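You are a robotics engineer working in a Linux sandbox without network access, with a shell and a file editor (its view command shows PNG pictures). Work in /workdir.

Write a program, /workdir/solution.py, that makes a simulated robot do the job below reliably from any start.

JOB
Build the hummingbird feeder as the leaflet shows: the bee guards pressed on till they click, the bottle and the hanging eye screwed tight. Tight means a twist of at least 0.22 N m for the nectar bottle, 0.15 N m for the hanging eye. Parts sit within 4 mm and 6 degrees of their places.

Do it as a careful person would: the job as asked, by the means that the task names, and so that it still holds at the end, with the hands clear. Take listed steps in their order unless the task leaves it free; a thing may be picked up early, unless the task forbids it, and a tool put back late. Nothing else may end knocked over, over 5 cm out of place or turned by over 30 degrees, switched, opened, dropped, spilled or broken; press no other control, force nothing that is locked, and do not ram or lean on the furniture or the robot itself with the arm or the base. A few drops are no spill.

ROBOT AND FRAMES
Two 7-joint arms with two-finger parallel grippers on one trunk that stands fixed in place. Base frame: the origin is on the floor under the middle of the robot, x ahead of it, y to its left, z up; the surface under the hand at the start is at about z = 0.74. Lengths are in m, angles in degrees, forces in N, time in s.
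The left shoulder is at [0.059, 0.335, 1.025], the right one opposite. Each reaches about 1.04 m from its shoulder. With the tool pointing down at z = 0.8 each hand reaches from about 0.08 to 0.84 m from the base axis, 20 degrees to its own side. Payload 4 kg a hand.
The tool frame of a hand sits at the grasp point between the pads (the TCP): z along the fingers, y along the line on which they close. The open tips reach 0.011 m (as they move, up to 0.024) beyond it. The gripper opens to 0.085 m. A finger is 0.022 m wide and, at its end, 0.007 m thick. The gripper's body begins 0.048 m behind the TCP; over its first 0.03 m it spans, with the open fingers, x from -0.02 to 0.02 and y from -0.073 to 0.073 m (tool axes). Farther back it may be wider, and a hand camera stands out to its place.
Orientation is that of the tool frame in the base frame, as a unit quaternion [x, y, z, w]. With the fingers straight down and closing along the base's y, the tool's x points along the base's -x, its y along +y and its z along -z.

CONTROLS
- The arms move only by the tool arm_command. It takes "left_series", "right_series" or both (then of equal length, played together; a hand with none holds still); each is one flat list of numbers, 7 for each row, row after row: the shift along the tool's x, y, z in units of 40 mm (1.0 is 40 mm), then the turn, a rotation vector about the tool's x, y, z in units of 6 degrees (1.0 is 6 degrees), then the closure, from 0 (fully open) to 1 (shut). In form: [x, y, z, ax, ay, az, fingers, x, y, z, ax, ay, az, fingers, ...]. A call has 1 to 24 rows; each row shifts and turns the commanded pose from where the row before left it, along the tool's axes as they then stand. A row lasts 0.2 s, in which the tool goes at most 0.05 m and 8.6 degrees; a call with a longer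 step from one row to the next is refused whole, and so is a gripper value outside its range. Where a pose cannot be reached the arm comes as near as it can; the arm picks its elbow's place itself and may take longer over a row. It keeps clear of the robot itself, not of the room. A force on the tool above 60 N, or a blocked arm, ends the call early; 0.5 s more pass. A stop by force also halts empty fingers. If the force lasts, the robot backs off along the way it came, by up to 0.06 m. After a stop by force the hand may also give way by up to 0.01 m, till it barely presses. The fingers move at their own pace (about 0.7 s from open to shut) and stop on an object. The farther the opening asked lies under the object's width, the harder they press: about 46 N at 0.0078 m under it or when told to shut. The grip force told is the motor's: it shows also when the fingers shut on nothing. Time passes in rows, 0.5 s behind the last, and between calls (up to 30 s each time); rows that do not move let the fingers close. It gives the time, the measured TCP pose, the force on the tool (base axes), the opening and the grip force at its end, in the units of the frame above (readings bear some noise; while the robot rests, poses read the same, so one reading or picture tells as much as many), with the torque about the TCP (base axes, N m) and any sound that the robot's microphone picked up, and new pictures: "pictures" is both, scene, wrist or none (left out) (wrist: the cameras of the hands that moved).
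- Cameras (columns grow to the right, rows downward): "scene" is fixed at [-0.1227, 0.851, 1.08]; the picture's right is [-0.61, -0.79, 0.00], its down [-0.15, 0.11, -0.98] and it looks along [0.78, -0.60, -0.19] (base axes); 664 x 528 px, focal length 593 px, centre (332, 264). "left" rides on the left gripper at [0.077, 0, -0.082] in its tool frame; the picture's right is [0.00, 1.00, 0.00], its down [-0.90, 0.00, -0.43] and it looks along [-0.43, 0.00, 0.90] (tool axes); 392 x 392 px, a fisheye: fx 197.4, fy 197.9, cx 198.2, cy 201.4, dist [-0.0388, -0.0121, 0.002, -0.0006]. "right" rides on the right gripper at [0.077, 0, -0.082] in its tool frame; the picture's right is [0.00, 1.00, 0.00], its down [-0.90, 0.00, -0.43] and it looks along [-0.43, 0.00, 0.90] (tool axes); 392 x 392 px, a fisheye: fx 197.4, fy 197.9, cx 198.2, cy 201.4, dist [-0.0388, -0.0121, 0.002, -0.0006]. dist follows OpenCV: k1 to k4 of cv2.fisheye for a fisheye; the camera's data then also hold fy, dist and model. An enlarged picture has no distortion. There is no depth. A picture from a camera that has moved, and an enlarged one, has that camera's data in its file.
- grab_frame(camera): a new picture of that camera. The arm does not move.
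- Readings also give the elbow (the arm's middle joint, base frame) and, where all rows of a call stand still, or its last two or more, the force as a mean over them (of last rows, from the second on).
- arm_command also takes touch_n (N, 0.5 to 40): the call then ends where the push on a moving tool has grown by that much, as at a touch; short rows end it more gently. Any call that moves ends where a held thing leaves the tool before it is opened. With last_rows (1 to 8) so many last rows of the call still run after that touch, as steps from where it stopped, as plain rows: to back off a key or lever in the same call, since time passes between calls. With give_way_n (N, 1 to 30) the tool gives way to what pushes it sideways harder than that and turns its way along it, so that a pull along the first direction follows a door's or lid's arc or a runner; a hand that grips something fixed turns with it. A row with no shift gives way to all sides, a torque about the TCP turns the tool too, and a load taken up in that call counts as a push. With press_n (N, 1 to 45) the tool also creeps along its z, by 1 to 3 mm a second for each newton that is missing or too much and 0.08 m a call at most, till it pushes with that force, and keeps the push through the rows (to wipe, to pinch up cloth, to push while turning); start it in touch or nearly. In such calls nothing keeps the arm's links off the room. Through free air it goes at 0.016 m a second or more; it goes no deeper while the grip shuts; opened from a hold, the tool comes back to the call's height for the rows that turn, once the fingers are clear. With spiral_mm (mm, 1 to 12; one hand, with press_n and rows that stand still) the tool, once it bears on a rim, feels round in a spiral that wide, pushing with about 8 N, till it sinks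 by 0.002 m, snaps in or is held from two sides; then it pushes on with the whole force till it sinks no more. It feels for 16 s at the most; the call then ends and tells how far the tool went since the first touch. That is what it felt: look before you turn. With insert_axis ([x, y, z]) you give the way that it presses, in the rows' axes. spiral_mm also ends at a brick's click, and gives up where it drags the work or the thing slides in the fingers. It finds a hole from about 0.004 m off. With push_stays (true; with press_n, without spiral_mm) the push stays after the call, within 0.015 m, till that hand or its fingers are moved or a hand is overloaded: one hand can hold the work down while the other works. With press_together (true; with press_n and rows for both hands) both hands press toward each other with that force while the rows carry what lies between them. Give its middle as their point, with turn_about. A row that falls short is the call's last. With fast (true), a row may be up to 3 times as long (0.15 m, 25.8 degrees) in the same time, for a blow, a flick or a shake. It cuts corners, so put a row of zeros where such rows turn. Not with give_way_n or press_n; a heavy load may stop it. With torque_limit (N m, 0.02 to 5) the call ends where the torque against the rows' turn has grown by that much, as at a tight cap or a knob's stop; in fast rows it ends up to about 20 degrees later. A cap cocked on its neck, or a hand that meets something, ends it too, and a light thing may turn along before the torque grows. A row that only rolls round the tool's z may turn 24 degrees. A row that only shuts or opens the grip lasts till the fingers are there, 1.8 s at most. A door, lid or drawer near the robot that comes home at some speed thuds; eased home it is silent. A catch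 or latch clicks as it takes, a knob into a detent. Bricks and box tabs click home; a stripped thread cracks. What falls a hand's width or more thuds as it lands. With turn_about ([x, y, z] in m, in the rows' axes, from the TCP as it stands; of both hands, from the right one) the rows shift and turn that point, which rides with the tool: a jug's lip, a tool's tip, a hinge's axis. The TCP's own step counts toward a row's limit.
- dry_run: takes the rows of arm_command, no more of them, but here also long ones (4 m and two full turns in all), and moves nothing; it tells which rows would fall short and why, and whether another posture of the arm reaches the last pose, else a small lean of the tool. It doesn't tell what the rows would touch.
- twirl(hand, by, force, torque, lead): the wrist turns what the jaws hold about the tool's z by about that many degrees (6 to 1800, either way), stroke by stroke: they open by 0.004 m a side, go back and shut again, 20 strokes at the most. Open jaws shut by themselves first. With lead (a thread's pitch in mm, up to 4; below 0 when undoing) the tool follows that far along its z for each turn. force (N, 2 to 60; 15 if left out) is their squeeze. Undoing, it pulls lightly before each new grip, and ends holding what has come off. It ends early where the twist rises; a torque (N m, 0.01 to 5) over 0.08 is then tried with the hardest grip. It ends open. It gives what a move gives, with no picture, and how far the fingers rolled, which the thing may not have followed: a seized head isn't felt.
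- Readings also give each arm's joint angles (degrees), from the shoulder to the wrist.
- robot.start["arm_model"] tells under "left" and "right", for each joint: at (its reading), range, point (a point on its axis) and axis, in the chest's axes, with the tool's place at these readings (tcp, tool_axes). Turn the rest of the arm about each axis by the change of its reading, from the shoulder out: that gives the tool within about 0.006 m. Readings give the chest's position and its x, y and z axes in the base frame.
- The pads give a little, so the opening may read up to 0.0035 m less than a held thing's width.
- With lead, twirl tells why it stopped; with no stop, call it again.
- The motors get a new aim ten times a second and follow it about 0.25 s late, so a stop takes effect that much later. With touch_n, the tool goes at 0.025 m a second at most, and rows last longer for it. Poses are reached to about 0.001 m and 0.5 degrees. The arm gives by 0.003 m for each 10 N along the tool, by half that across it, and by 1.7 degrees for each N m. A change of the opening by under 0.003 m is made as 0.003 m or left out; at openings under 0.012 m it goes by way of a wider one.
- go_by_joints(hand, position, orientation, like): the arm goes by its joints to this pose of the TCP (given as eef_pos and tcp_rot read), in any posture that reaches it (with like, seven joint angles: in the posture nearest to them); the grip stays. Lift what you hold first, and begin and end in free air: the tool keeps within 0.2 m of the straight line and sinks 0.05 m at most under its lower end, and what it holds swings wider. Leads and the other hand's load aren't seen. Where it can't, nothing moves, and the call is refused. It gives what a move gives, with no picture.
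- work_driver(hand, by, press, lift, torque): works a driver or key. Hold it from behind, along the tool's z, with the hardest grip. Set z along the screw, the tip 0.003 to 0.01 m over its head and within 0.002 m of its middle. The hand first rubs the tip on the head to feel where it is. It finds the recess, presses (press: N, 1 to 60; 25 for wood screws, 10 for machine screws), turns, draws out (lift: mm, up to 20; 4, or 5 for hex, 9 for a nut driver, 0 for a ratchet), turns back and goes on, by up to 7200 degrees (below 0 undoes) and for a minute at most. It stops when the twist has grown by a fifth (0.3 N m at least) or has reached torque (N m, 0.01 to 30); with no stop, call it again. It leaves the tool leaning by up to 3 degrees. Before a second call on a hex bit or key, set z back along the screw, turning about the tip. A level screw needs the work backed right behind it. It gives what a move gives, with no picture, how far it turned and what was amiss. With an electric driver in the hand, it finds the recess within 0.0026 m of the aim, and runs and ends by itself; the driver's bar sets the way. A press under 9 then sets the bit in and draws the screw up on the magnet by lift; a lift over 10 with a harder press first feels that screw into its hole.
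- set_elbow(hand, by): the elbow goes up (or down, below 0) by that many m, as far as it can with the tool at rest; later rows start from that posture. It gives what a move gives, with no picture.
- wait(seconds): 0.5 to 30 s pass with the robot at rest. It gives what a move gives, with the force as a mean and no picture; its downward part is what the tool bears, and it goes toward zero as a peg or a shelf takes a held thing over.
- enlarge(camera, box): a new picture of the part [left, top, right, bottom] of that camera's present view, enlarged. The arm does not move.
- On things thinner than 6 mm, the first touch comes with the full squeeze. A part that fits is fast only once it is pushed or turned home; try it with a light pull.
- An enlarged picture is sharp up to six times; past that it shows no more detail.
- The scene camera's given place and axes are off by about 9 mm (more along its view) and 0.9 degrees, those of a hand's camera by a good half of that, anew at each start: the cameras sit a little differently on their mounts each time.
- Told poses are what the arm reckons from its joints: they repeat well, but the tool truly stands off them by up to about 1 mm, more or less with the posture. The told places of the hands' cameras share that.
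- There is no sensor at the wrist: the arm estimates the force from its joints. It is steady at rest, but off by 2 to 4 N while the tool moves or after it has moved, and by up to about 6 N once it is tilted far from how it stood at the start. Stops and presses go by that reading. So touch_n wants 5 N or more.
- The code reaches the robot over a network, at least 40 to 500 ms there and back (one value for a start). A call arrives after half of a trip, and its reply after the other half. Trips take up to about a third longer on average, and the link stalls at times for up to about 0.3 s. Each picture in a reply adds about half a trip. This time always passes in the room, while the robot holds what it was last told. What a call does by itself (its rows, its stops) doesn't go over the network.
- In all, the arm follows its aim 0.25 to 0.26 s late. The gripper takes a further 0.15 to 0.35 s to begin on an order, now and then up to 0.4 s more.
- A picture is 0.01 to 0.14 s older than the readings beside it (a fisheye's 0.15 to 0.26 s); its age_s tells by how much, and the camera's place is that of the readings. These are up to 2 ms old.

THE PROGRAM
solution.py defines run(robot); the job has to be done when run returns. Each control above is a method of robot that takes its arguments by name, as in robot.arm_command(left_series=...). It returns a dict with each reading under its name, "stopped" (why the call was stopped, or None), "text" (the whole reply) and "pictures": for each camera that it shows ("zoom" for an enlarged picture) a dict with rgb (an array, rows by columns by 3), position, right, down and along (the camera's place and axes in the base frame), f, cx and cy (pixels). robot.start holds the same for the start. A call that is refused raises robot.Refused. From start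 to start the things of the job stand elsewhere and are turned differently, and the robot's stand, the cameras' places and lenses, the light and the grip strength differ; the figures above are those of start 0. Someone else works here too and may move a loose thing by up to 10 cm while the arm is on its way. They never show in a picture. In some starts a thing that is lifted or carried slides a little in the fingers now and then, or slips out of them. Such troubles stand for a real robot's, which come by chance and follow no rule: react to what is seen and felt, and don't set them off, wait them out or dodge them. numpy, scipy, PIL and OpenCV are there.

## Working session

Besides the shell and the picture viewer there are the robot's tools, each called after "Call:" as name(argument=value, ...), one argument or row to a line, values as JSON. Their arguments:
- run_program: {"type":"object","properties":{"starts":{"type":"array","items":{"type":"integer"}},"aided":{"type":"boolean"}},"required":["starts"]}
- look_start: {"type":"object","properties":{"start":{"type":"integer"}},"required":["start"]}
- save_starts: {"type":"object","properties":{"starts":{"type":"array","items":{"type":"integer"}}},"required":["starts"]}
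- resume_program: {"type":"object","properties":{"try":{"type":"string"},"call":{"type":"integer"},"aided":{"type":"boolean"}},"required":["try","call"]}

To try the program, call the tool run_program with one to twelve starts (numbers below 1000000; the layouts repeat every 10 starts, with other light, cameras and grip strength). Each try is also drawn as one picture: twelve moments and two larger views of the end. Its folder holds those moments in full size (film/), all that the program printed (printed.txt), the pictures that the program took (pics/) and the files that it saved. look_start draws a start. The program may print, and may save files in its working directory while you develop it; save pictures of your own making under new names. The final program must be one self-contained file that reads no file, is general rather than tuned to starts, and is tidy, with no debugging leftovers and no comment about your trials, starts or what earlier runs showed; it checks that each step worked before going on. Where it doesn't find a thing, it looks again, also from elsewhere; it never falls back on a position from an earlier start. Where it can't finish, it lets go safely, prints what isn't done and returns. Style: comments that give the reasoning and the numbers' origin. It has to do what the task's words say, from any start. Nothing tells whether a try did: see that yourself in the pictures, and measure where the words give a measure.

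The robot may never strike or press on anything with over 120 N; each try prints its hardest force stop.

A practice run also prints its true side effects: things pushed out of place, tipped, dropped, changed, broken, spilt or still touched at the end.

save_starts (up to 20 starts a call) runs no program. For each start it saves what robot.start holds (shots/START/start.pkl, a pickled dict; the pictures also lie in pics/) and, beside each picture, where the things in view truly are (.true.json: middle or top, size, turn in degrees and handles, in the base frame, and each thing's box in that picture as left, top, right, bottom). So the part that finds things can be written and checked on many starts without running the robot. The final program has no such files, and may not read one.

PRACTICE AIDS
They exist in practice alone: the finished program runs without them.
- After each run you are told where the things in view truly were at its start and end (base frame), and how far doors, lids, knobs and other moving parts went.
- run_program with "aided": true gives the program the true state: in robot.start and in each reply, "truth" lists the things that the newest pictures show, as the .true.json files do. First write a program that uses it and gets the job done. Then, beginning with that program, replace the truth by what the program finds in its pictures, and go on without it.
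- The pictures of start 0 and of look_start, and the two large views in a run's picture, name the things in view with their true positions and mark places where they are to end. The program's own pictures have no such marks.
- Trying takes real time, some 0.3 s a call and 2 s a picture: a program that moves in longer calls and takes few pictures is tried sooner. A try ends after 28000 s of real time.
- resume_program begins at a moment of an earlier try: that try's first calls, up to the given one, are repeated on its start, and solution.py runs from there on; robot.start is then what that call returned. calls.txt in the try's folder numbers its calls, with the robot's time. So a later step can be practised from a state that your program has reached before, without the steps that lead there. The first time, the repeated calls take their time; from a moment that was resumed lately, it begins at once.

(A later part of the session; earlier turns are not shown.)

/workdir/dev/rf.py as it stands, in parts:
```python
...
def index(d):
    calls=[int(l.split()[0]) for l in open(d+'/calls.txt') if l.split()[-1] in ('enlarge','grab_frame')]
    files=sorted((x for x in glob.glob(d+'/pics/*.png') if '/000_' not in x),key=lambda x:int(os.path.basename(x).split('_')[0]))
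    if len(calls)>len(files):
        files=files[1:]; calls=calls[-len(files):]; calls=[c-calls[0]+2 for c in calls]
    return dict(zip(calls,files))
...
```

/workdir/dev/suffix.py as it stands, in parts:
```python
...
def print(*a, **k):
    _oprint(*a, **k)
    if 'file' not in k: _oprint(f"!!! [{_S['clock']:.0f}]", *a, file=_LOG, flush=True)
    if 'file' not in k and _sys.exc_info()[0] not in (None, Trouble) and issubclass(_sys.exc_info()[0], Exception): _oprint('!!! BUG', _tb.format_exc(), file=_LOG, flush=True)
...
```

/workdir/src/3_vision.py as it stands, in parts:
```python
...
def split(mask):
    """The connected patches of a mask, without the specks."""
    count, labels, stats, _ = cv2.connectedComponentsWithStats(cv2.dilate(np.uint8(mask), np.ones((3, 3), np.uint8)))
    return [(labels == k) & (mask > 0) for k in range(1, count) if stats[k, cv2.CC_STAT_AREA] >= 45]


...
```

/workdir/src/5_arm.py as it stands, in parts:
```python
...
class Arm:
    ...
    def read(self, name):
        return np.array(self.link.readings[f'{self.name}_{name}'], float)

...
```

```bash
cd /workdir; cat > /tmp/l2.py <<'EOF'
import sys
src=open('/workdir/dev/rf.py').read().split("def view_of")[0]
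exec(src)
d='/workdir/runs/035_start185'
ix=index(d)
ns=[337,338,349,506,597,621,674,856,1019,1121,1200,1241]
out=Image.new('RGB',(1600,1200))
for i,n in enumerate(ns):
    im=Image.open(ix[n]).convert('RGB'); print(im.size,end=' '); im.thumbnail((400,400))
    out.paste(im,((i%4)*400,(i//4)*400))
out.save('/tmp/a.png')
EOF
python3 /tmp/l2.py; sed -n 1,262p src/3_vision.py
```

```text
(392, 392) (392, 392) (392, 392) (392, 392) (392, 392) (392, 392) (392, 392) (392, 392) (392, 392) (392, 392) (392, 392) (392, 392) # ------------------------------------------------------------------ vision

class View:
    """One picture of a hand camera, with the camera's place and colours corrected."""
    WOOD = np.array([155, 125, 77])   # the table as an average camera shows it

    def __init__(self, picture, tool, opening, mount, gains=1):
        self.picture, self.tool, self.opening = picture, tool, opening
        self.size = np.array(picture['rgb'].shape[1::-1])
        self.focal = np.array([picture['f'], picture.get('fy', picture['f'])])
        self.middle = np.array([picture['cx'], picture['cy']])
        self.lens = picture['dist'] if picture.get('model') == 'fisheye' else None
        self.mount(mount)
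        self.smooth = cv2.GaussianBlur(np.float32(picture['rgb'] * gains), (0, 0), 0.8)
        # Ratios of the channels hardly change in the hand's shadow. The 4 keeps noise in the dark small.
        log = np.log(self.smooth + 4)
        self.redness = log[..., 0] - log[..., 1]
        self.yellowness = log[..., 1] - log[..., 2]
        self.tints = {}

    def mount(self, error):
        """Corrects the told place of the camera by a shift and a turn in the tool's axes."""
        told = np.array([self.picture[name] for name in ('right', 'down', 'along')])
        self.eye = self.picture['position'] + self.tool.R @ error[:3]
        self.axes = told @ spin(self.tool.R @ error[3:]).T

    def balance(self):
        """The gains that take out the camera's colour cast. Most of the table ahead of the hand is bare wood."""
        ahead = np.stack(np.meshgrid(np.linspace(0.04, 0.3, 40), np.linspace(-0.2, 0.2, 40), [0]), -1).reshape(-1, 3)
        return self.WOOD / np.median(pick(self.smooth, self.project(self.tool.p * FLAT + UP * TABLE + ahead)), axis=0)

    @cached_property
    def hidden(self):
        """Mask of what the hand covers, and of the dark corners round a fisheye picture."""
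        mask = self.paint([box(*ranges) for ranges in hand_boxes(self.opening)], self.tool, 1)
        if self.lens is not None:
            columns, rows = np.meshgrid(*map(np.arange, self.size))
            mask[np.hypot(columns - self.middle[0], rows - self.middle[1]) > 1.03 * self.focal[0]] = 1
        return mask

    def project(self, points):
        d = (np.asarray(points) - self.eye) @ self.axes.T
        if self.lens is None:
            return d[..., :2] / np.maximum(d[..., 2:], 0.005) * self.focal + self.middle
        side = np.linalg.norm(d[..., :2], axis=-1, keepdims=True) + 1e-12
        angle = np.arctan2(side, d[..., 2:])
        bent = angle * np.polyval([*self.lens[::-1], 1], angle ** 2)
        return d[..., :2] / side * bent * self.focal + self.middle

    def meet(self, pixel, height):
        """Where the ray through that pixel reaches that height."""
        flat = (np.asarray(pixel, float) - self.middle) / self.focal
        if self.lens is not None:
            flat = cv2.fisheye.undistortPoints(flat.reshape(1, 1, 2), np.eye(3), np.array(self.lens))[0, 0]
        ray = flat @ self.axes[:2] + self.axes[2]
        return self.eye + ray * (height - self.eye[2]) / min(ray[2], -1e-3)

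    def scale(self, point):
        """Pixels per metre at that point."""
        step = self.project([point, point + self.axes[0] * MM, point + self.axes[1] * MM])
        return float(np.linalg.norm(step[1:] - step[0], axis=1).mean() / MM)

    def tint(self, colour):
        """How well each pixel fits that colour: about 0 on wood, about 1 on the part."""
        if colour not in self.tints:
            # (redness, yellowness): wood (0.21, 0.48), white (0.05, 0.1), red (over 0.8, 0.05),
            # yellow and brass (0.3, over 1), green (under -0.2, 0.4), the bottle's wall (0.3, 0.15).
            a, b, rgb = self.redness, self.yellowness, self.smooth
            tint = {
                'red': lambda: (a - 0.4 * b - 0.15) / 0.5,
                'yellow': lambda: (b + 1.5 * np.minimum(a, 0) - 0.58) / 0.5,
                'green': lambda: (0.15 - a) / 0.35,
                'white': lambda: (0.44 - np.hypot(a - 0.05, b - 0.08)) / 0.3 * ramp(rgb[..., 2], 25, 45),
                'black': lambda: np.log(100 / (rgb[..., 0] + 8)) / 0.7,
                'clear': lambda: (0.42 - b) / 0.2,
                'wood': lambda: (0.24 - np.hypot(a - 0.22, (b - 0.52) * 0.8)) / 0.1,
                'shade': lambda: np.log(rgb @ [0.5, 1, 1] + 50) / 0.1,
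            }[colour]().astype(np.float32)
            self.tints[colour] = tint if colour in ('shade', 'black') else np.clip(tint, -0.2, 1.6)
        return self.tints[colour]

    def patches(self, colour):
        """Masks of the connected patches that are clearly of that colour."""
        a, b = self.redness, self.yellowness
        mask = {
            'red': lambda: self.tint('red') > 0.7,
            'yellow': lambda: self.tint('yellow') > 0.5,
            'green': lambda: (a < -0.02) & (b > 0.25),
            'white': lambda: (self.tint('white') > 0.85) & (a < 0.15) & (self.smooth[..., 0] > 60),
            'black': lambda: (self.tint('black') > 0.6) & (np.abs(a) < 0.25) & (b < 0.36),
            'clear': lambda: (b < 0.3) & (a > 0.14) & (a < 0.7),
        }[colour]() & (self.hidden == 0)
        mask = mask.astype(np.uint8)
        if colour == 'clear':   # the blurred rim of every red thing has this colour too
            mask = cv2.morphologyEx(mask, cv2.MORPH_OPEN, np.ones((4, 4), np.uint8))
        return split(mask)

    def paint(self, solids, pose, grow=0):
        """Mask of the solids at that pose, grown by so many pixels."""
        mask = np.zeros(self.size[::-1], np.uint8)
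        for solid in solids:
            hull = cv2.convexHull(np.clip(self.project(pose(solid)) * 16, -1e5, 1e5).astype(np.int32))
            cv2.fillConvexPoly(mask, hull, 1, shift=4)
        return cv2.dilate(mask, np.ones((2 * grow + 1,) * 2, np.uint8)) if grow else mask

    def hide(self, shape, pose):
        """Leaves a part in the fingers out of all later searches in this picture."""
        own = np.any([self.tint(colour) > 0.3 for colour in shape.solids], axis=0)
        self.hidden |= cv2.dilate(self.paint(shape.pieces, pose, 3) & own, np.ones((5, 5), np.uint8))

    def sees(self, pixels):
        """Whether these pixels lie in the picture and are not hidden by the hand."""
        inside = np.all((pixels > 2) & (pixels < self.size - 3), axis=-1)
        return inside & (pick(self.hidden, pixels) == 0)


def split(mask):
    """The connected patches of a mask, without the specks."""
    count, labels, stats, _ = cv2.connectedComponentsWithStats(cv2.dilate(np.uint8(mask), np.ones((3, 3), np.uint8)))
    return [(labels == k) & (mask > 0) for k in range(1, count) if stats[k, cv2.CC_STAT_AREA] >= 45]


def centre_of(mask):
    return np.argwhere(mask).mean(axis=0)[::-1]


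def pick(image, pixels):
    """The image's values at the nearest pixels."""
    column = np.clip(np.rint(pixels[..., 0]).astype(int), 0, image.shape[1] - 1)
    row = np.clip(np.rint(pixels[..., 1]).astype(int), 0, image.shape[0] - 1)
    return image[row, column]


@dataclass
class Contour:
    colour: str
    points: np.ndarray     # in the part's frame
    pixels: np.ndarray
    normals: np.ndarray    # in the picture, pointing out of the part

    def __getitem__(self, keep):
        return Contour(self.colour, self.points[keep], self.pixels[keep], self.normals[keep])


def outline(view, shape, pose, spacing=4.0):
    """The visible silhouette of each colour of the shape, and its creases, as points about so many pixels apart."""
    groups = [(colour, solids, True) for colour, solids in shape.solids.items()]
    if shape.creases:
        groups.append(('shade', [lathe([(r, z)], (x, y), 32) for x, y, z, r in shape.creases], False))
    contours = []
    for colour, solids, merge in groups:
        ends = []
        for solid in solids:
            order = cv2.convexHull(view.project(pose(solid)).astype(np.float32), returnPoints=False)[:, 0]
            ends.append(np.stack([solid[order], solid[np.roll(order, -1)]], axis=1))
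        ends = np.concatenate(ends)
        sides = np.diff(view.project(pose(ends)), axis=1)[:, 0]
        length = np.clip(np.linalg.norm(sides, axis=1), 1e-6, 500)
        run = np.cumsum(length)
        along = np.arange(spacing / 2, run[-1], spacing)
        side = np.searchsorted(run, along)
        share = ((run[side] - along) / length[side])[:, None]
        points = ends[side, 0] * share + ends[side, 1] * (1 - share)
        normals = sides[side, ::-1] * [1, -1] / length[side, None]
        contour = Contour(colour, points, view.project(pose(points)), normals)
        keep = view.sees(contour.pixels)
        if merge and len(solids) > 1:
            keep &= pick(view.paint(solids, pose), contour.pixels + 1.6 * normals) == 0
        if keep.any():
            contours.append(contour[keep])
    return contours


def drop(view, contour, pixels, gap):
    """How clearly the contour's colour ends at these pixels, from 0 to 1; a crease counts either way round."""
    tint, step = view.tint(contour.colour), gap * contour.normals[:, None]
    change = pick(tint, pixels - step) - pick(tint, pixels + step)
    return np.clip(np.abs(change) if contour.colour == 'shade' else change, 0, 1)


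def slide(view, contours, reach):
    """The shift in the picture, up to so many pixels, at which the contours fit best, and how well."""
    every = max(1, sum(len(c.pixels) for c in contours) // 150)
    thin = [c[::every] for c in contours]
    shift = np.zeros(2)
    while True:   # from coarse to fine
        gap = max(1.2, reach / 10)
        steps = np.arange(-int(reach / gap), int(reach / gap) + 1) * gap
        shifts = np.stack(np.meshgrid(steps, steps), axis=-1).reshape(-1, 2)
        score = np.concatenate([drop(view, c, c.pixels[:, None] + shift + shifts, max(gap, 1.5)) for c in thin]).mean(0)
        best = np.argmax(score - 0.02 * np.linalg.norm(shifts, axis=1) / max(reach, 1))
        shift, reach = shift + shifts[best], 2 * gap
        if gap < 1.6:
            return shift, score[best]


def find_edges(view, contour, reach):
    """For each contour point: how far along its normal the nearest clear edge lies, and how clear it is."""
    steps = np.arange(-np.ceil(reach) - 2, np.ceil(reach) + 3)
    where = (contour.pixels[:, None] + steps[:, None] * contour.normals[:, None]).astype(np.float32)
    profile = cv2.remap(view.tint(contour.colour), where[..., 0], where[..., 1], cv2.INTER_LINEAR,
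                        borderMode=cv2.BORDER_REPLICATE)
    fall, steps = profile[:, :-2] - profile[:, 2:], steps[1:-1]
    if contour.colour == 'shade':
        fall = np.abs(fall)
    peak = (fall[:, 1:-1] >= fall[:, :-2]) & (fall[:, 1:-1] >= fall[:, 2:])
    merit = peak * np.sqrt(np.maximum(fall[:, 1:-1], 0)) * np.exp(-0.5 * (steps[1:-1] / reach) ** 2)
    best = 1 + np.argmax(merit, axis=1)
    left, top, right = (fall[np.arange(len(fall)), best + k] for k in (-1, 0, 1))
    offset = steps[best] + np.clip(0.5 * (right - left) / np.maximum(2 * top - left - right, 1e-3), -1, 1)
    return offset, ramp(top, 0.12, 0.45) * (top >= np.maximum(left, right))


@dataclass
class Edges:
    """Edges found in one view, with the points of the shape that they belong to."""
    view: View
    points: np.ndarray
    pixels: np.ndarray
    normals: np.ndarray
    weight: np.ndarray

    def miss(self, pose):
        """Pixels by which each edge lies outside the shape at that pose."""
        return np.sum((self.pixels - self.view.project(pose(self.points))) * self.normals, axis=1)


def gather(view, contours, found):
    """Joins the contours with the (offset, weight) found for each."""
    return Edges(view, np.concatenate([c.points for c in contours]),
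                 np.concatenate([c.pixels + offset[:, None] * c.normals for c, (offset, _) in zip(contours, found)]),
                 np.concatenate([c.normals for c in contours]), np.concatenate([weight for _, weight in found]))


def settle(miss, weight, spread, start, tolerance):
    """Robust least squares: the values near zero, within their spreads, for which miss(values) is least.

    Neighbouring edge points err together, so all of them count as 25 readings good to half a pixel.
    """
    values, free = np.array(start, float), np.flatnonzero(spread)
    base = miss(values)
    slopes = np.stack([(miss(values + 0.01 * spread * (np.arange(len(spread)) == k)) - base) / 0.01
                       for k in free], axis=1)
    change = np.zeros(len(free))
    for round_ in range(5):
        left = base + slopes @ change
        trust = weight / (1 + (left / (tolerance * (3 if round_ < 2 else 1))) ** 2) ** 2 * 100 / len(weight)
        change = np.linalg.solve(slopes.T @ (slopes * trust[:, None]) + np.eye(len(free)),
                                 -slopes.T @ (base * trust) - values[free] / spread[free])
    values[free] += change * spread[free]
    return values


@dataclass
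class Fit:
    pose: Pose
    support: float = 0.0   # share of the visible outline on which an edge was found
    seen: int = 0          # points of the outline that are in view
    edges: Edges = None


def fit(view, shape, guess, reach, turns=(0,), spread=None):
```

View /tmp/a.png

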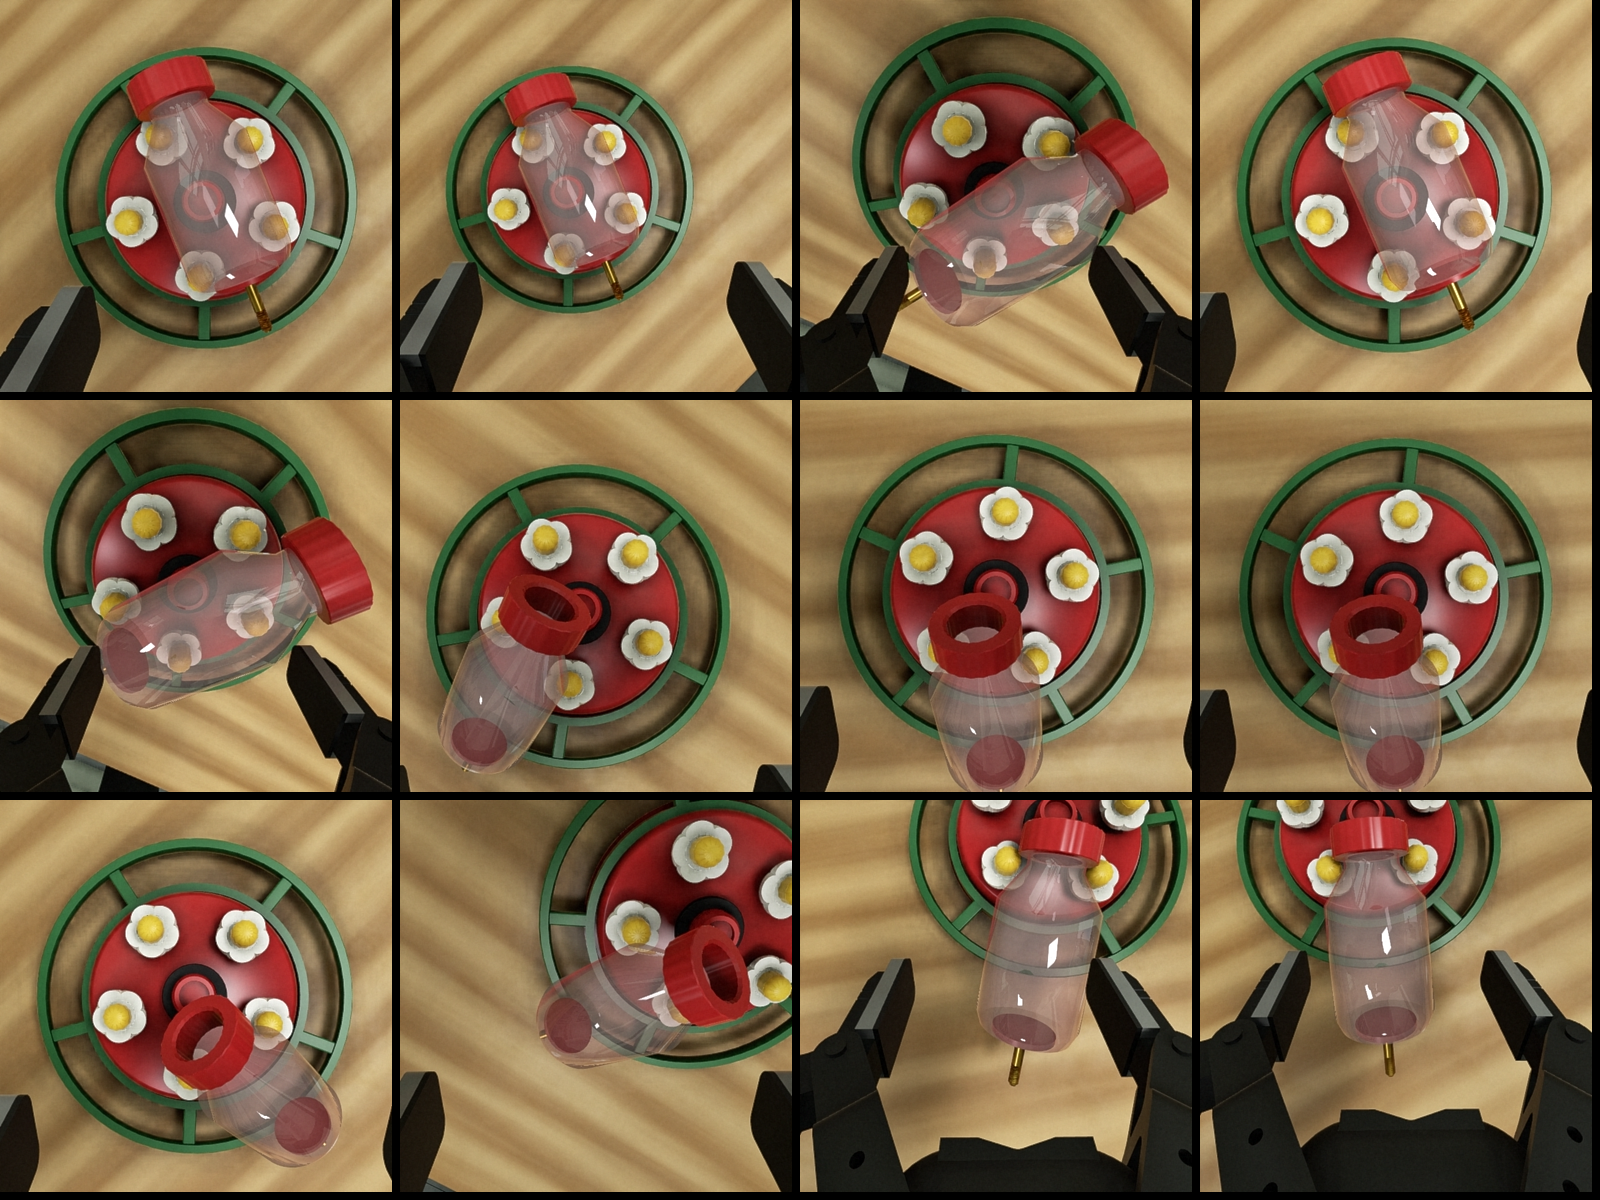

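```bash
cd /workdir; cat src/6_plan.py
```

```text
# ---------------------------------------------------------------- planning

HOVER = 0.06   # from this far over a grasp, the camera sees the part between the open fingers
LIFT = 0.036   # so high, the feeder passes over a flower that stands on its edge
FAR_TILTS = (32, 45, 55)   # leaning out so far, a hand reaches the back of the table


@dataclass
class Grasp:
    arm: Arm
    part: Part
    grip: Grip
    tool: Pose
    cost: float
    style: tuple = ()    # grasps of one style differ only by a turn about the part's axis
    goal: Pose = None    # where the part goes from there ...
    seat: Pose = None    # ... and, if that is on the feeder, the same in the base's frame

    @cached_property
    def hold(self):
        return self.tool.inverse() @ self.part.pose

    @property
    def tilt(self):
        return round(float(np.degrees(np.arctan2(self.tool.R[2, 0], -self.tool.R[2, 2]))))


def pads_at(contact, side, tilt, depth, width):
    """The tool's pose that centres the pads on the contact point, with their lowest corner so far under it."""
    R, slope, sign = aim(side, tilt), np.tan(np.radians(max(abs(tilt), 0.01))), np.copysign(1, tilt)
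    # At the height of the contact a pad, 22 mm wide, reaches this far behind and ahead of its corner.
    behind = depth * slope
    ahead = min(depth / slope, 0.022 * np.hypot(1, slope) - behind)
    corner = contact - UP * depth - level(side) * sign * (ahead - behind) / 2
    return Pose(corner + R @ [0.011 * sign, 0, -fingertip(width)], R)


def reach(tilt):
    """How far from its shoulder a hand works at ease on the table: 0.66 m, and more as its fingers tilt outward."""
    return 0.66 + Arm.HAND * np.sin(np.radians(tilt))


def withdrawn(tool, kind, rise=0.04):
    """Where the fingers are clear of that kind of part: straight up, or back along themselves if they lie flat."""
    return tool + (UP * rise if tool.lean > 140 else -tool.axis * (0.035 + kind.shape.radius / 2))


class Planner:
    """Chooses grasps, places and ways that the arms can reach and that keep clear of everything."""

    def __init__(self, room, fitter, helper):
        self.room, self.fitter, self.helper = room, fitter, helper   # the fitter is the arm that mounts the parts
        self.random, self.doubt = np.random.default_rng(0), 0
        self.detour = 0.4   # the cost of any grasp but the one that the hand hovers over
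        self.home = None    # where the feeder belongs, while it is set aside

    def whim(self):
        """A random cost that grows with each failure, so that the next try goes about it differently."""
        return min(0.3 * self.doubt, 1.2) * self.random.random()

    def crowding(self, *parts):
        """A function that tells the cost of how near the hand comes to things other than these parts."""
        tiers = [(cost, self.room.relief(margin, self.room.others(*parts)))
                 for margin, cost in ((0.012, 0), (0.005, 0.25), (0.0025, 1))]

        def cost(opening, *tools):
            points = np.vstack([tool(hand_points(opening)) for tool in tools])
            return next((cost for cost, relief in tiers if self.room.headroom(relief, points) > 0), np.inf)
        return cost

    def route(self, arm, end):
        """Poses that lead straight up, in an arch over everything on the way, and straight down to the end."""
        poses, cloud = arm.between(arm.goal, end), arm.cloud()
        relief = self.room.relief(0.028, self.room.others(arm.load))   # over half the step between the poses
        relief += (relief > TABLE + MM) * (arm.load.kind.sag if arm.load else 0)
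        # The floor clears a lying bottle that was not seen. The bottle itself is kept low, as a fall would topple it.
        floor, smoothing = (0.012, 1) if arm.carries(BOTTLE_KIND) else (0.046, len(poses) ** 2)
        relief = np.maximum(relief, TABLE + floor)
        heights = np.array([pose.p[2] + max(0, 0.014 - self.room.headroom(relief, pose(cloud))) for pose in poses])
        for _ in range(smoothing):
            heights[1:-1] = np.maximum(heights[1:-1], (heights[:-2] + heights[2:]) / 2)
        poses = [Pose(pose.p * FLAT + UP * height, pose.R) for pose, height in zip(poses, heights)]
        return poses + [end] * int(heights[-1] > end.p[2] + MM)

    def raised(self, arm, pose):
        """The pose, raised as far as needed to keep the hand well clear."""
        relief = self.room.relief(0.03, self.room.others(arm.load))
        return pose + UP * max(0, 0.02 - self.room.headroom(relief, pose(arm.cloud())))

    def vantage(self, arm, point, distance):
        """An easy pose from which to look down on the point."""
        poses = [self.raised(arm, arm.viewpoint(point, arm.heading(point) + side, tilt, distance))
                 for side in (0, -40, 40) for tilt in (25, 5, 45)]
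        return min(poses, key=lambda pose: arm.strain(pose) + self.whim())

    def tour(self, arm, point):
        """Poses that see the point from far and near on two sides, leaning outward if it is far off; or None."""
        heading = arm.heading(point)
        # In the far views it is once left and once right in the picture, which tells the camera's roll.
        upright = [arm.viewpoint(point - aside * level(heading), heading + side, 0, far)
                   for side, far, aside in ((-90, 0.27, 0.07), (-90, 0.15, 0), (90, 0.15, 0), (90, 0.27, 0.07))]
        tours = ([self.raised(arm, pose.turned(level(heading - 90) * lean, point)) for pose in upright]
                 for lean in range(0, 41, 10))
        return next((poses for poses in tours if arm.strain(*poses) < np.inf), None)

    def grasps(self, arm, part, more_tilts):
        lean = swing(UP, part.pose.axis) * part.upright   # the hand leans with a ring that hangs askew
        pose, floor = part.pose.turned(-lean, part.pose.p), part.floor
        if part.upright:
            grip = part.kind.carry if more_tilts and part.kind.carry else part.kind.upright
            grips, sides, tilts = [grip], pose.yaw + grip.first + np.arange(0, 360, grip.step), grip.tilts + more_tilts
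        else:
            # The fingers close across the axis and lean so that they end up leaning as much the other way.
            grips, tilts = part.kind.lying if pose.lean < 130 else [part.kind.inverted], (45, 57, 35, 20, 0, -15, -30)
            sides = azimuth(pose.axis) + np.arange(0, 360, 180 if pose.lean < 170 else 30)
        for grip, (k, side), (rank, tilt) in product(grips, enumerate(sides), enumerate(tilts)):
            # A ring is taken by its left and right wall in turn, which keeps the perch's spokes out of the way.
            contact = pose(UP * grip.at * MM) - (-1) ** k * grip.aside * MM * level(side - 90)
            square = pads_at(contact, side, tilt, min(grip.depth * MM, contact[2] - floor - 0.4 * MM), grip.width * MM)
            for bank in grip.banks:
                tool = square.turned(level(side) * bank, contact).turned(lean, pose.p)
                elsewhere = not arm.goal.near(tool + UP * HOVER, 0.02, 10)
                cost = (0.15 * rank + grips.index(grip) + abs(bank) / 5 + arm.strain(tool, tool + UP * (HOVER + 0.01))
                        + elsewhere * (self.detour + self.whim()))
                if cost < np.inf:
                    yield Grasp(arm, part, grip, tool, cost, (tilt, bank, k % 2, grip))

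    def choose(self, arms, parts, onward, more_tilts=()):
        """The best grasp of one of these parts, counting the cost of the best goal that onward() gives for it."""
        options = [grasp for arm in arms for part in parts for grasp in self.grasps(arm, part, more_tilts)]
        crowding = {part: self.crowding(part) for part in parts}
        own = {part: self.room.relief(0.003, [part]) for part in parts}
        best, ahead = None, {}
        for grasp in sorted(options, key=lambda grasp: grasp.cost):
            if best and grasp.cost > best.cost:
                break
            points = hand_points(grasp.grip.wide)
            if self.room.headroom(own[grasp.part], grasp.tool(points[points[:, 2] < -0.047])) < 0:
                continue
            grasp.cost += crowding[grasp.part](grasp.grip.wide, grasp.tool)
            style = (grasp.arm, grasp.style)
            if grasp.cost < np.inf and style not in ahead:
                ahead[style] = onward(grasp, crowding[grasp.part], best.cost - grasp.cost if best else np.inf)
            grasp.cost += ahead.get(style, 0)
            if grasp.cost < (best.cost if best else np.inf):
                best = grasp
        return best if best and onward(best, crowding[best.part]) < np.inf else None

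    def next_move(self, parts):
        """Takes one of the parts to the feeder, or else to where that can be done."""
        upright = [part for part in parts if part.upright]
        ranked = sorted(parts, key=lambda part: apart(part.middle, self.fitter.shoulder) + 0.3 * self.whim())
        return self.choose([self.fitter], upright, self.onto_feeder) or self.relocation(ranked)

    def relocation(self, parts, arms=None):
        """Takes the first of the parts that either hand can take to a free place."""
        grasps = (self.choose(arms or [self.fitter, self.helper], [part], self.onto_table, FAR_TILTS) for part in parts)
        return next(filter(None, grasps), None)

    def clearance(self, parts):
        """The same, but by the fitter if it can: the helper would only put the part between the hands again."""
        return self.relocation(parts, [self.fitter]) or self.relocation(parts)

    def blockers(self, parts):
        """The loose parts that hem these in or, if they can be taken, that fill the space between the hands."""
        free = self.choose([self.fitter, self.helper], parts, lambda *_: 0, FAR_TILTS)
        places = np.array([[0.6, 0, 0]] if free else [part.middle for part in parts])
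        gaps = {other: np.linalg.norm((other.points[:, None] - places) * FLAT, axis=-1).min()
                for other in self.room.loose() if other not in parts}
        near = [other for other in gaps if gaps[other] < 0.1]
        return sorted(near, key=lambda other: gaps[other] + 0.05 * self.whim())

    def pluck(self, part):
        """Takes a part to a free place just as it lies, from any side that lets the fingers down to its middle."""
        wide = round(2 * part.kind.shape.radius / MM) + 14
        if wide * MM > Arm.FULL_OPENING:
            return None
        grip, crowding = Grip(0, 0, wide - 6, wide, None, give=wide - 8), self.crowding(part)
        relief = np.maximum(self.room.relief(0.0025, self.room.others(part)) - 2 * MM, TABLE)
        points = np.vstack([hand_points(wide), hand_points(wide // 2)])
        for arm in (self.fitter, self.helper):
            options = []
            for side, tilt in product(range(0, 360, 15), (0, 15) + FAR_TILTS):
                tool = pads_at(part.middle, side, tilt, 0.008, wide / 2 * MM)
                rise = max(0, 0.5 * MM - self.room.headroom(relief, tool(points)))
                cost = rise / 0.002 + tilt / 40 + arm.strain(tool, tool + UP * (HOVER + 0.01)) + self.whim()
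                if rise < 0.007 and cost < np.inf:
                    options.append(Grasp(arm, part, grip, tool + UP * rise, cost))
            for grasp in sorted(options, key=lambda grasp: grasp.cost)[:3]:
                if self.onto_table(grasp, crowding) < np.inf:
                    return grasp
        return None

    def refuge(self, tool, point):
        """The shortest shift that takes the feeder, lifted by the tool, to a free place 35 mm clear of the point."""
        room, centre = self.room, self.room.one(BASE_KIND).pose.p
        heights, crowding = room.relief(0, room.loose()), self.crowding(*room.mounted(*KINDS))
        gap, lane, edge = (cv2.distanceTransform(np.uint8(mask), cv2.DIST_L2, 5) * room.CELL - RING_RADIUS
                           for mask in (heights < TABLE + MM, heights < TABLE + LIFT, room.top))
        places = room.grid(4).reshape(-1, 3)
        places = places[(gap[room.cells(places)] > 0.008) & (edge[room.cells(places)] > 0)]
        for place in sorted(places, key=lambda place: apart(place, centre)):
            end = tool + (place - centre) * FLAT
            if (apart(place, point) > RING_RADIUS + 0.035 and lane[room.cells(np.linspace(centre, place))].min() > 0
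                    and self.fitter.strain(end, end + UP * LIFT) < 0.9 and crowding(85, end) == 0):
                return end.p - tool.p
        raise Trouble('there is no free place for the feeder')

    def in_place(self, parts):
        return self.choose([self.fitter], parts, lambda *_: 0)

    def berth(self, distance=0.64):
        """Where the feeder stands once it is drawn to within that distance of the fitter's shoulder."""
        place = self.room.one(BASE_KIND).pose.p if self.home is None else self.home
        return place - level(self.fitter.heading(place)) * max(0, apart(place, self.fitter.shoulder) - distance)

    def off_berth(self, points):
        """How far the points lie outside the ring, where the feeder stands or is to stand."""
        places = np.linspace(self.room.one(BASE_KIND).pose.p, self.berth(), 4)
        return np.linalg.norm((points[:, None] - places) * FLAT, axis=-1).min(axis=1) - RING_RADIUS

    def intruders(self):
        """The parts that lie there. The bottle can be taken from one direction only, and wants room for a finger."""
        return [part for part in self.room.loose() if part.kind is not RING_KIND and part.floor < TABLE + 0.005
                and self.off_berth(part.points).min() < (0.03 if part.kind is BOTTLE_KIND else 0.01)]

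    def free_seats(self, kind):
        """The places on the base that still want a part of that kind."""
        places = [POST_CIRCLE * level(72 * k) for k in range(5)] if kind.count == 5 else [np.zeros(3)]
        return [Pose(place + UP * kind.fitting.seat * MM) for place in places
                if all(apart(place, part.seat.p) > 0.02 for part in self.room.mounted(kind))]

    def onto_feeder(self, grasp, crowding, limit=np.inf):
        """Gives the grasp its best seat, and tells the cost of that if it is under the limit."""
        arm, kind, base = grasp.arm, grasp.part.kind, self.room.one(BASE_KIND).pose
        fitting, best = kind.fitting, limit
        low = UP * (fitting.entered - 4 - fitting.seat) * MM
        high = UP * ((fitting.clear + 10 - fitting.seat) * MM + kind.sag)
        for place in self.free_seats(kind):
            # Spokes go in line with the posts, and a petal points outward; the other parts may face any way.
            for turn in range(0, 360, 72 if kind.shape.period == 72 else 15):
                seat = Pose(place.p, spin(UP * turn))
                tool = base @ seat @ grasp.hold.inverse()
                cost = arm.strain(tool + low, tool + high) + self.whim()
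                if cost < best:
                    cost += crowding(fitting.release, tool + low)
                if cost < best:
                    best, grasp.seat, grasp.goal = cost, seat, base @ seat
        return best if best < limit else np.inf

    def spots(self, arm, part):
        """The best free places on the table for that part, each with its cost."""
        room, radius = self.room, np.linalg.norm(part.kind.shape.corners * FLAT, axis=1).max()
        places = room.grid(12).reshape(-1, 3)
        gap, edge = (cv2.distanceTransform(np.uint8(mask), cv2.DIST_L2, 5)[room.cells(places)] * room.CELL - radius
                     for mask in (room.relief(0, room.others(part)) < TABLE + MM, room.top))
        from_fitter, from_helper, from_part = (np.linalg.norm((places - point) * FLAT, axis=1)
                                               for point in (self.fitter.shoulder, self.helper.shoulder, part.middle))
        good = ((gap > 0.015) & (edge > 0.04) & (self.off_berth(places) > radius + 0.04)
                & (from_part > 0.05 * (part.pose.lean < 20))
                & (from_fitter < reach(part.kind.upright.tilts[0] if part.pose.lean < 20 else 40)))
        tall = part.kind.shape.middle[2]   # a tall part is in the hand's way farther off, and rolls far if it falls
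        cost = (np.abs(from_fitter - 0.56) / 0.25 + from_part / 0.6
                + (ramp(-gap, -0.06 - tall, -0.015) + ramp(-edge, -0.11 - tall, -0.04)) * (1 + 25 * tall))
        if arm is self.fitter:   # the little space that both hands reach is kept free for handing parts over
            cost += 0.5 * (from_helper < 0.7) + np.maximum(from_fitter - 0.62, 0) / 0.1
        else:
            cost += np.maximum(from_helper - 0.62, 0) / 0.1
        spots = []
        for entry in sorted(zip(cost[good], places[good]), key=lambda entry: entry[0]):
            if len(spots) < 24 and all(apart(entry[1], place) > 0.045 for _, place in spots):
                spots.append(entry)
        return spots

    def righting(self, grip, pose, crowding):
        """The cost of standing a part up that lies at that pose. The helper would have to do it on the spot."""
        side, tilt = azimuth(-pose.axis), 45 if pose.lean < 95 else 57
        before = pads_at(pose(UP * grip.at * MM), side, tilt, grip.depth * MM, grip.width * MM)
        after = Pose(pose.p * FLAT + UP * TABLE, spin(swing(pose.axis, UP)) @ pose.R) @ pose.inverse() @ before
        for extra, arm, tools in ((0, self.fitter, [before]), (1, self.helper, [before, after])):
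            cost = arm.strain(before + UP * HOVER, *tools)
            if cost < np.inf:
                return extra + cost + crowding(grip.wide, *tools)
        return np.inf

    def onto_table(self, grasp, crowding, limit=np.inf):
        """Gives the grasp a goal on the table from which the fitter can go on, and tells the cost of that."""
        arm, part, best = grasp.arm, grasp.part, limit
        shape, axis = part.kind.shape, part.pose.axis
        lean = np.degrees(np.arctan2(-axis @ level(grasp.tool.yaw), axis[2]))
        lean = np.copysign(180, grasp.tilt) if abs(lean) > 170 else lean
        # A part on its head is righted in two goes. One that cannot be righted is laid so that it can be.
        ways = [(0, lean - np.copysign(85, lean) * (abs(lean) > 130))] + [(4, 0)] * int(20 < abs(lean) < 170)
        stances = []
        for (cost, turn), side in product(ways, range(0, 360, 20)):
            goal = shape.lying_as(aim(side, grasp.tilt - turn) @ grasp.hold.R, np.zeros(3), TABLE)
            tool = goal @ grasp.hold.inverse()
            # Where the fingertips end up lower than a small part, it is let go that little over the table.
            lift = max(0, TABLE + 0.0003 - tool(hand_points(grasp.grip.wide))[:, 2].min())
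            if lift < 0.008:
                stances.append((cost + lift / 0.004, goal + UP * lift, tool + UP * lift))
        near = self.room.relief(0.01, self.room.others(part))
        for (place_cost, place), (way_cost, goal, tool) in product(self.spots(arm, part), stances):
            goal, tool, cost = goal + place * FLAT, tool + place * FLAT, place_cost + way_cost + self.whim()
            if goal.lean < 20 and apart(place, self.fitter.shoulder) > reach(part.kind.upright.tilts[0]):
                continue
            if cost < best:
                cost += arm.strain(tool, tool + UP * HOVER, withdrawn(tool, part.kind))
            if cost < best and goal.lean > 20:
                cost += self.righting(part.kind.lying[0], goal, crowding)
            if cost < best:
                cost += crowding(grasp.grip.wide, tool, withdrawn(tool, part.kind))
            if cost < best and self.room.headroom(near, goal(shape.corners)) > -MM:
                best, grasp.seat, grasp.goal = cost, None, goal
        return best if best < limit else np.inf

    def anchor(self, arm, kind):
        """The best grasp of a mounted part of that kind by which to hold the whole feeder."""
        grip, centre, options = kind.anchor, self.room.one(BASE_KIND).pose.p, []
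        for part in self.room.mounted(kind):
            contact, crowding = part.pose(UP * grip.at * MM), self.crowding(part)
            sides = [azimuth(centre - contact)] if kind.count > 1 else arm.heading(centre) + np.arange(-60, 61, 12)
            for side, (rank, tilt) in product(sides, enumerate(grip.tilts)):
                tool = pads_at(contact, side, tilt, grip.depth * MM, grip.width * MM)
                tools = (tool, withdrawn(tool, kind))
                cost = (0.5 * rank + abs(nearest(side - arm.heading(centre), 0)) / 90 + arm.strain(*tools)
                        + crowding(grip.wide, *tools) + self.whim())
                options.append(Grasp(arm, part, grip, tool, cost))
        best = min(options, key=lambda grasp: grasp.cost)
        return best if best.cost < np.inf else None
```

```bash
cd /workdir; sed -n 1,119p src/1_base.py | sed -n 20,119p; sed -n 1,136p src/2_shapes.py | sed -n 22,110p
```

```text
FLAT = np.array([1.0, 1.0, 0.0])


class Trouble(Exception):
    """A step did not go as planned; the job looks again and retries it."""


# A picture that makes no sense to the measuring code is a failed step like any other.
FAILURES = (Trouble, ValueError, ArithmeticError, LookupError, AttributeError, TypeError, cv2.error)


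# ---------------------------------------------------------------- geometry

def spin(vector):
    """Rotation matrix of a rotation vector in degrees."""
    return cv2.Rodrigues(np.radians(np.asarray(vector, float)))[0]


def turn_of(R):
    """Rotation vector of a rotation matrix, in degrees."""
    return np.degrees(Rotation.from_matrix(R).as_rotvec())


def level(azimuth):
    """The level unit vector with that azimuth."""
    return np.array([np.cos(np.radians(azimuth)), np.sin(np.radians(azimuth)), 0.0])


def azimuth(vector):
    return np.degrees(np.arctan2(vector[1], vector[0]))


def nearest(angle, to, period=360):
    """The angle plus that multiple of the period which brings it nearest to another."""
    return to + (angle - to + period / 2) % period - period / 2


def aim(side, tilt=0):
    """Tool axes with the camera towards the azimuth side and the fingers tilted that way from straight down."""
    return spin(UP * side) @ spin((0, -tilt, 0)) @ np.diag([1.0, -1.0, -1.0])


def swing(start, end):
    """The smallest rotation that takes one direction into another, as a rotation vector."""
    pivot = np.cross(start, end)
    sine = np.linalg.norm(pivot)
    return pivot * np.degrees(np.arctan2(sine, start @ end)) / max(sine, 1e-9)


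def apart(a, b):
    """Distance as seen from above."""
    return float(np.hypot(a[0] - b[0], a[1] - b[1]))


def ramp(value, low, high):
    return np.clip((value - low) / (high - low), 0, 1)


@dataclass
class Pose:
    p: np.ndarray
    R: np.ndarray = field(default_factory=lambda: np.eye(3))

    def __matmul__(self, other):
        return Pose(self.p + self.R @ other.p, self.R @ other.R)

    def __add__(self, shift):
        return Pose(self.p + shift, self.R)

    def __call__(self, points):
        return np.asarray(points) @ self.R.T + self.p

    def inverse(self):
        return Pose(-self.R.T @ self.p, self.R.T)

    def nudged(self, step):
        """Shifted by step[:3] and turned about its own origin by step[3:6], both in base axes."""
        return Pose(self.p + step[:3], spin(step[3:6]) @ self.R)

    def turned(self, vector, about):
        """Turned by that rotation vector about a point, both in the base frame."""
        return Pose(about + spin(vector) @ (self.p - about), spin(vector) @ self.R)

    def near(self, other, distance, angle):
        return np.linalg.norm(self.p - other.p) < distance and np.linalg.norm(turn_of(self.R.T @ other.R)) < angle

    @property
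    def axis(self):
        return self.R[:, 2]

    @property
    def lean(self):
        """Angle between its z and the vertical."""
        return float(np.degrees(np.arccos(np.clip(self.R[2, 2], -1, 1))))

    @property
    def yaw(self):
        return azimuth(self.R[:, 0])


def tube(radius, middle, height):
    """Cross-section of a round tube, for hoop()."""
    return [(middle + radius * np.cos(a), height + radius * np.sin(a)) for a in np.arange(12) * np.pi / 6]


def fives(radius):
    """Five places on a circle, the first one on the x axis."""
    return [radius * level(72 * k)[:2] for k in range(5)]


@dataclass(eq=False)
class Shape:
    solids: dict                                  # colour -> convex solids of that colour
    creases: list = field(default_factory=list)   # (x, y, z, radius): rims that show only by their shading
    period: float = 0                             # it looks the same after this turn; 0 if it is round

    @cached_property
    def pieces(self):
        return [solid for solids in self.solids.values() for solid in solids]

    @cached_property
    def corners(self):
        return np.vstack(self.pieces)

    @cached_property
    def middle(self):
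        heights = self.corners[:, 2] if self.solids else np.array(self.creases)[:, 2] * MM
        return UP * (heights.min() + heights.max()) / 2

    @cached_property
    def radius(self):
        return float(np.linalg.norm(self.corners - self.middle, axis=1).max())

    @property
    def turns(self):
        """The turns about its axis that a search has to try."""
        return np.arange(-0.5, 0.5, 1 / 12) * self.period if self.period else (0,)

    def resting(self, middle, floor, lean=0, yaw=0):
        """Its pose on a floor of that height, with its middle over that point and its axis leaning towards the yaw."""
        return self.lying_as(spin(UP * yaw) @ spin((0, lean, 0)), middle, floor)

    def lying_as(self, R, middle, floor):
        return Pose((middle - R @ self.middle) * FLAT + UP * (floor - (self.corners @ R[2]).min()), R)


def moved(solid, vector, at=(0, 0, 0)):
    return Pose(np.array(at) * MM, spin(vector))(solid)


TABLE = 0.74
DECK, DECK_RADIUS, BASE_RADIUS, POST_CIRCLE, RING_RADIUS = 0.030, 0.066, 0.074, 0.046, 0.102

# What the parts go over, with heights counted from the table.
POST = Shape({}, [(0, 0, 54, 3.0), (0, 0, 52.7, 3.9)])
NECK = Shape({}, [(0, 0, 50, 11.6), (0, 0, 50, 8.8)])
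STUD = Shape({'yellow': [lathe([(3, 171), (3, 180), (2.4, 181)], sides=16)]})
POSTS = Shape({}, [(*at, 54, 3.0) for at in fives(46)] + NECK.creases, 72)

BASE = Shape({'red': [lathe([(72, 0), (73.9, 4), (73.9, 8)], sides=64), lathe([(13, 30), (13, 50)]),
                      lathe([(66, 8), (66, 26), (65, 29), (62, 30)], sides=64)]
              + [lathe([(4, 30), (4, 54)], at, 12) for at in fives(46)]},
             POSTS.creases, 72)
RING = Shape({'green': [lathe([(73, 0), (73, 13)], sides=48)]
              + hoop([(95.35, 7.3), (101.7, 7.3), (101.7, 11.3), (95.35, 11.3)], 40)
              + [moved(box((70, 97), (-4.3, 4.3), (7.4, 10.6)), UP * 72 * k) for k in range(5)]}, period=72)
GASKET = Shape({'black': hoop([(13.8, 0), (19.9, 0), (19.9, 6), (13.8, 6)])})
FLOWER = Shape({'white': [lathe([(9.6, 0), (9.6, 10)]), lathe([(15.4, 10.2), (12, 14)], sides=40)]
                + [lathe([(8.7, 11.15), (8.7, 14)], at) for at in fives(7.57)]}, [(0, 0, 14, 4.4)], 72)
DOME = lathe([(7.6, 0), (7.6, 10.3), (7.1, 12), (4.3, 14), (1.5, 15)])
GUARD = Shape({'yellow': [DOME], 'shade': [DOME]})   # its glossy rim loses its colour, but not its edge
GUARDS = Shape({'yellow': [moved(DOME, (0, 0, 0), (*at, 44.5)) for at in fives(46)]}, period=72)   # on their posts
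CAP = Shape({'red': [lathe([(18, 115)], sides=32)]})   # all that shows clearly of a standing bottle
COLLAR = lathe([(21.2, 0), (21.2, 15)])
WALL = lathe([(12.7, 15.8), (29, 43.6), (29, 107.6), (27, 112), (20.5, 115)], sides=32)
BOTTLE = Shape({'red': [COLLAR], 'clear': [COLLAR, WALL * [28 / 29, 28 / 29, 1]], 'shade': [COLLAR, WALL],
                'yellow': [lathe([(3, 115), (3, 145)], sides=12)]})
MOAT = Shape({'red': [lathe([(25, 0), (26.8, 20)], sides=40)]}, [(0, 0, 20, 23.65), (0, 0, 20, 7.95), (0, 0, 20, 3.6)])
NUT = lathe([(10.6, 0), (10.6, 9.3), (3, 14.6)])
LOOP = [moved(wedge, (0, 90, 0), (0, 0, 28)) for wedge in hoop(tube(2.6, 12.35, 0), 24)]
EYE = Shape({'yellow': [NUT] + LOOP, 'shade': [NUT]}, period=180)
CROWN = Shape({'yellow': [lathe([(10.4, 9.3), (3, 14.6)])] + LOOP}, period=180)   # in the moat its side mirrors the red


def fingertip(opening):
    """How far the tips stand beyond the TCP; the fingers swing on links 57 mm long."""
    return np.sqrt(0.05715 ** 2 - (min(opening, 0.086) / 2 - 0.0049) ** 2) - 0.0326
```

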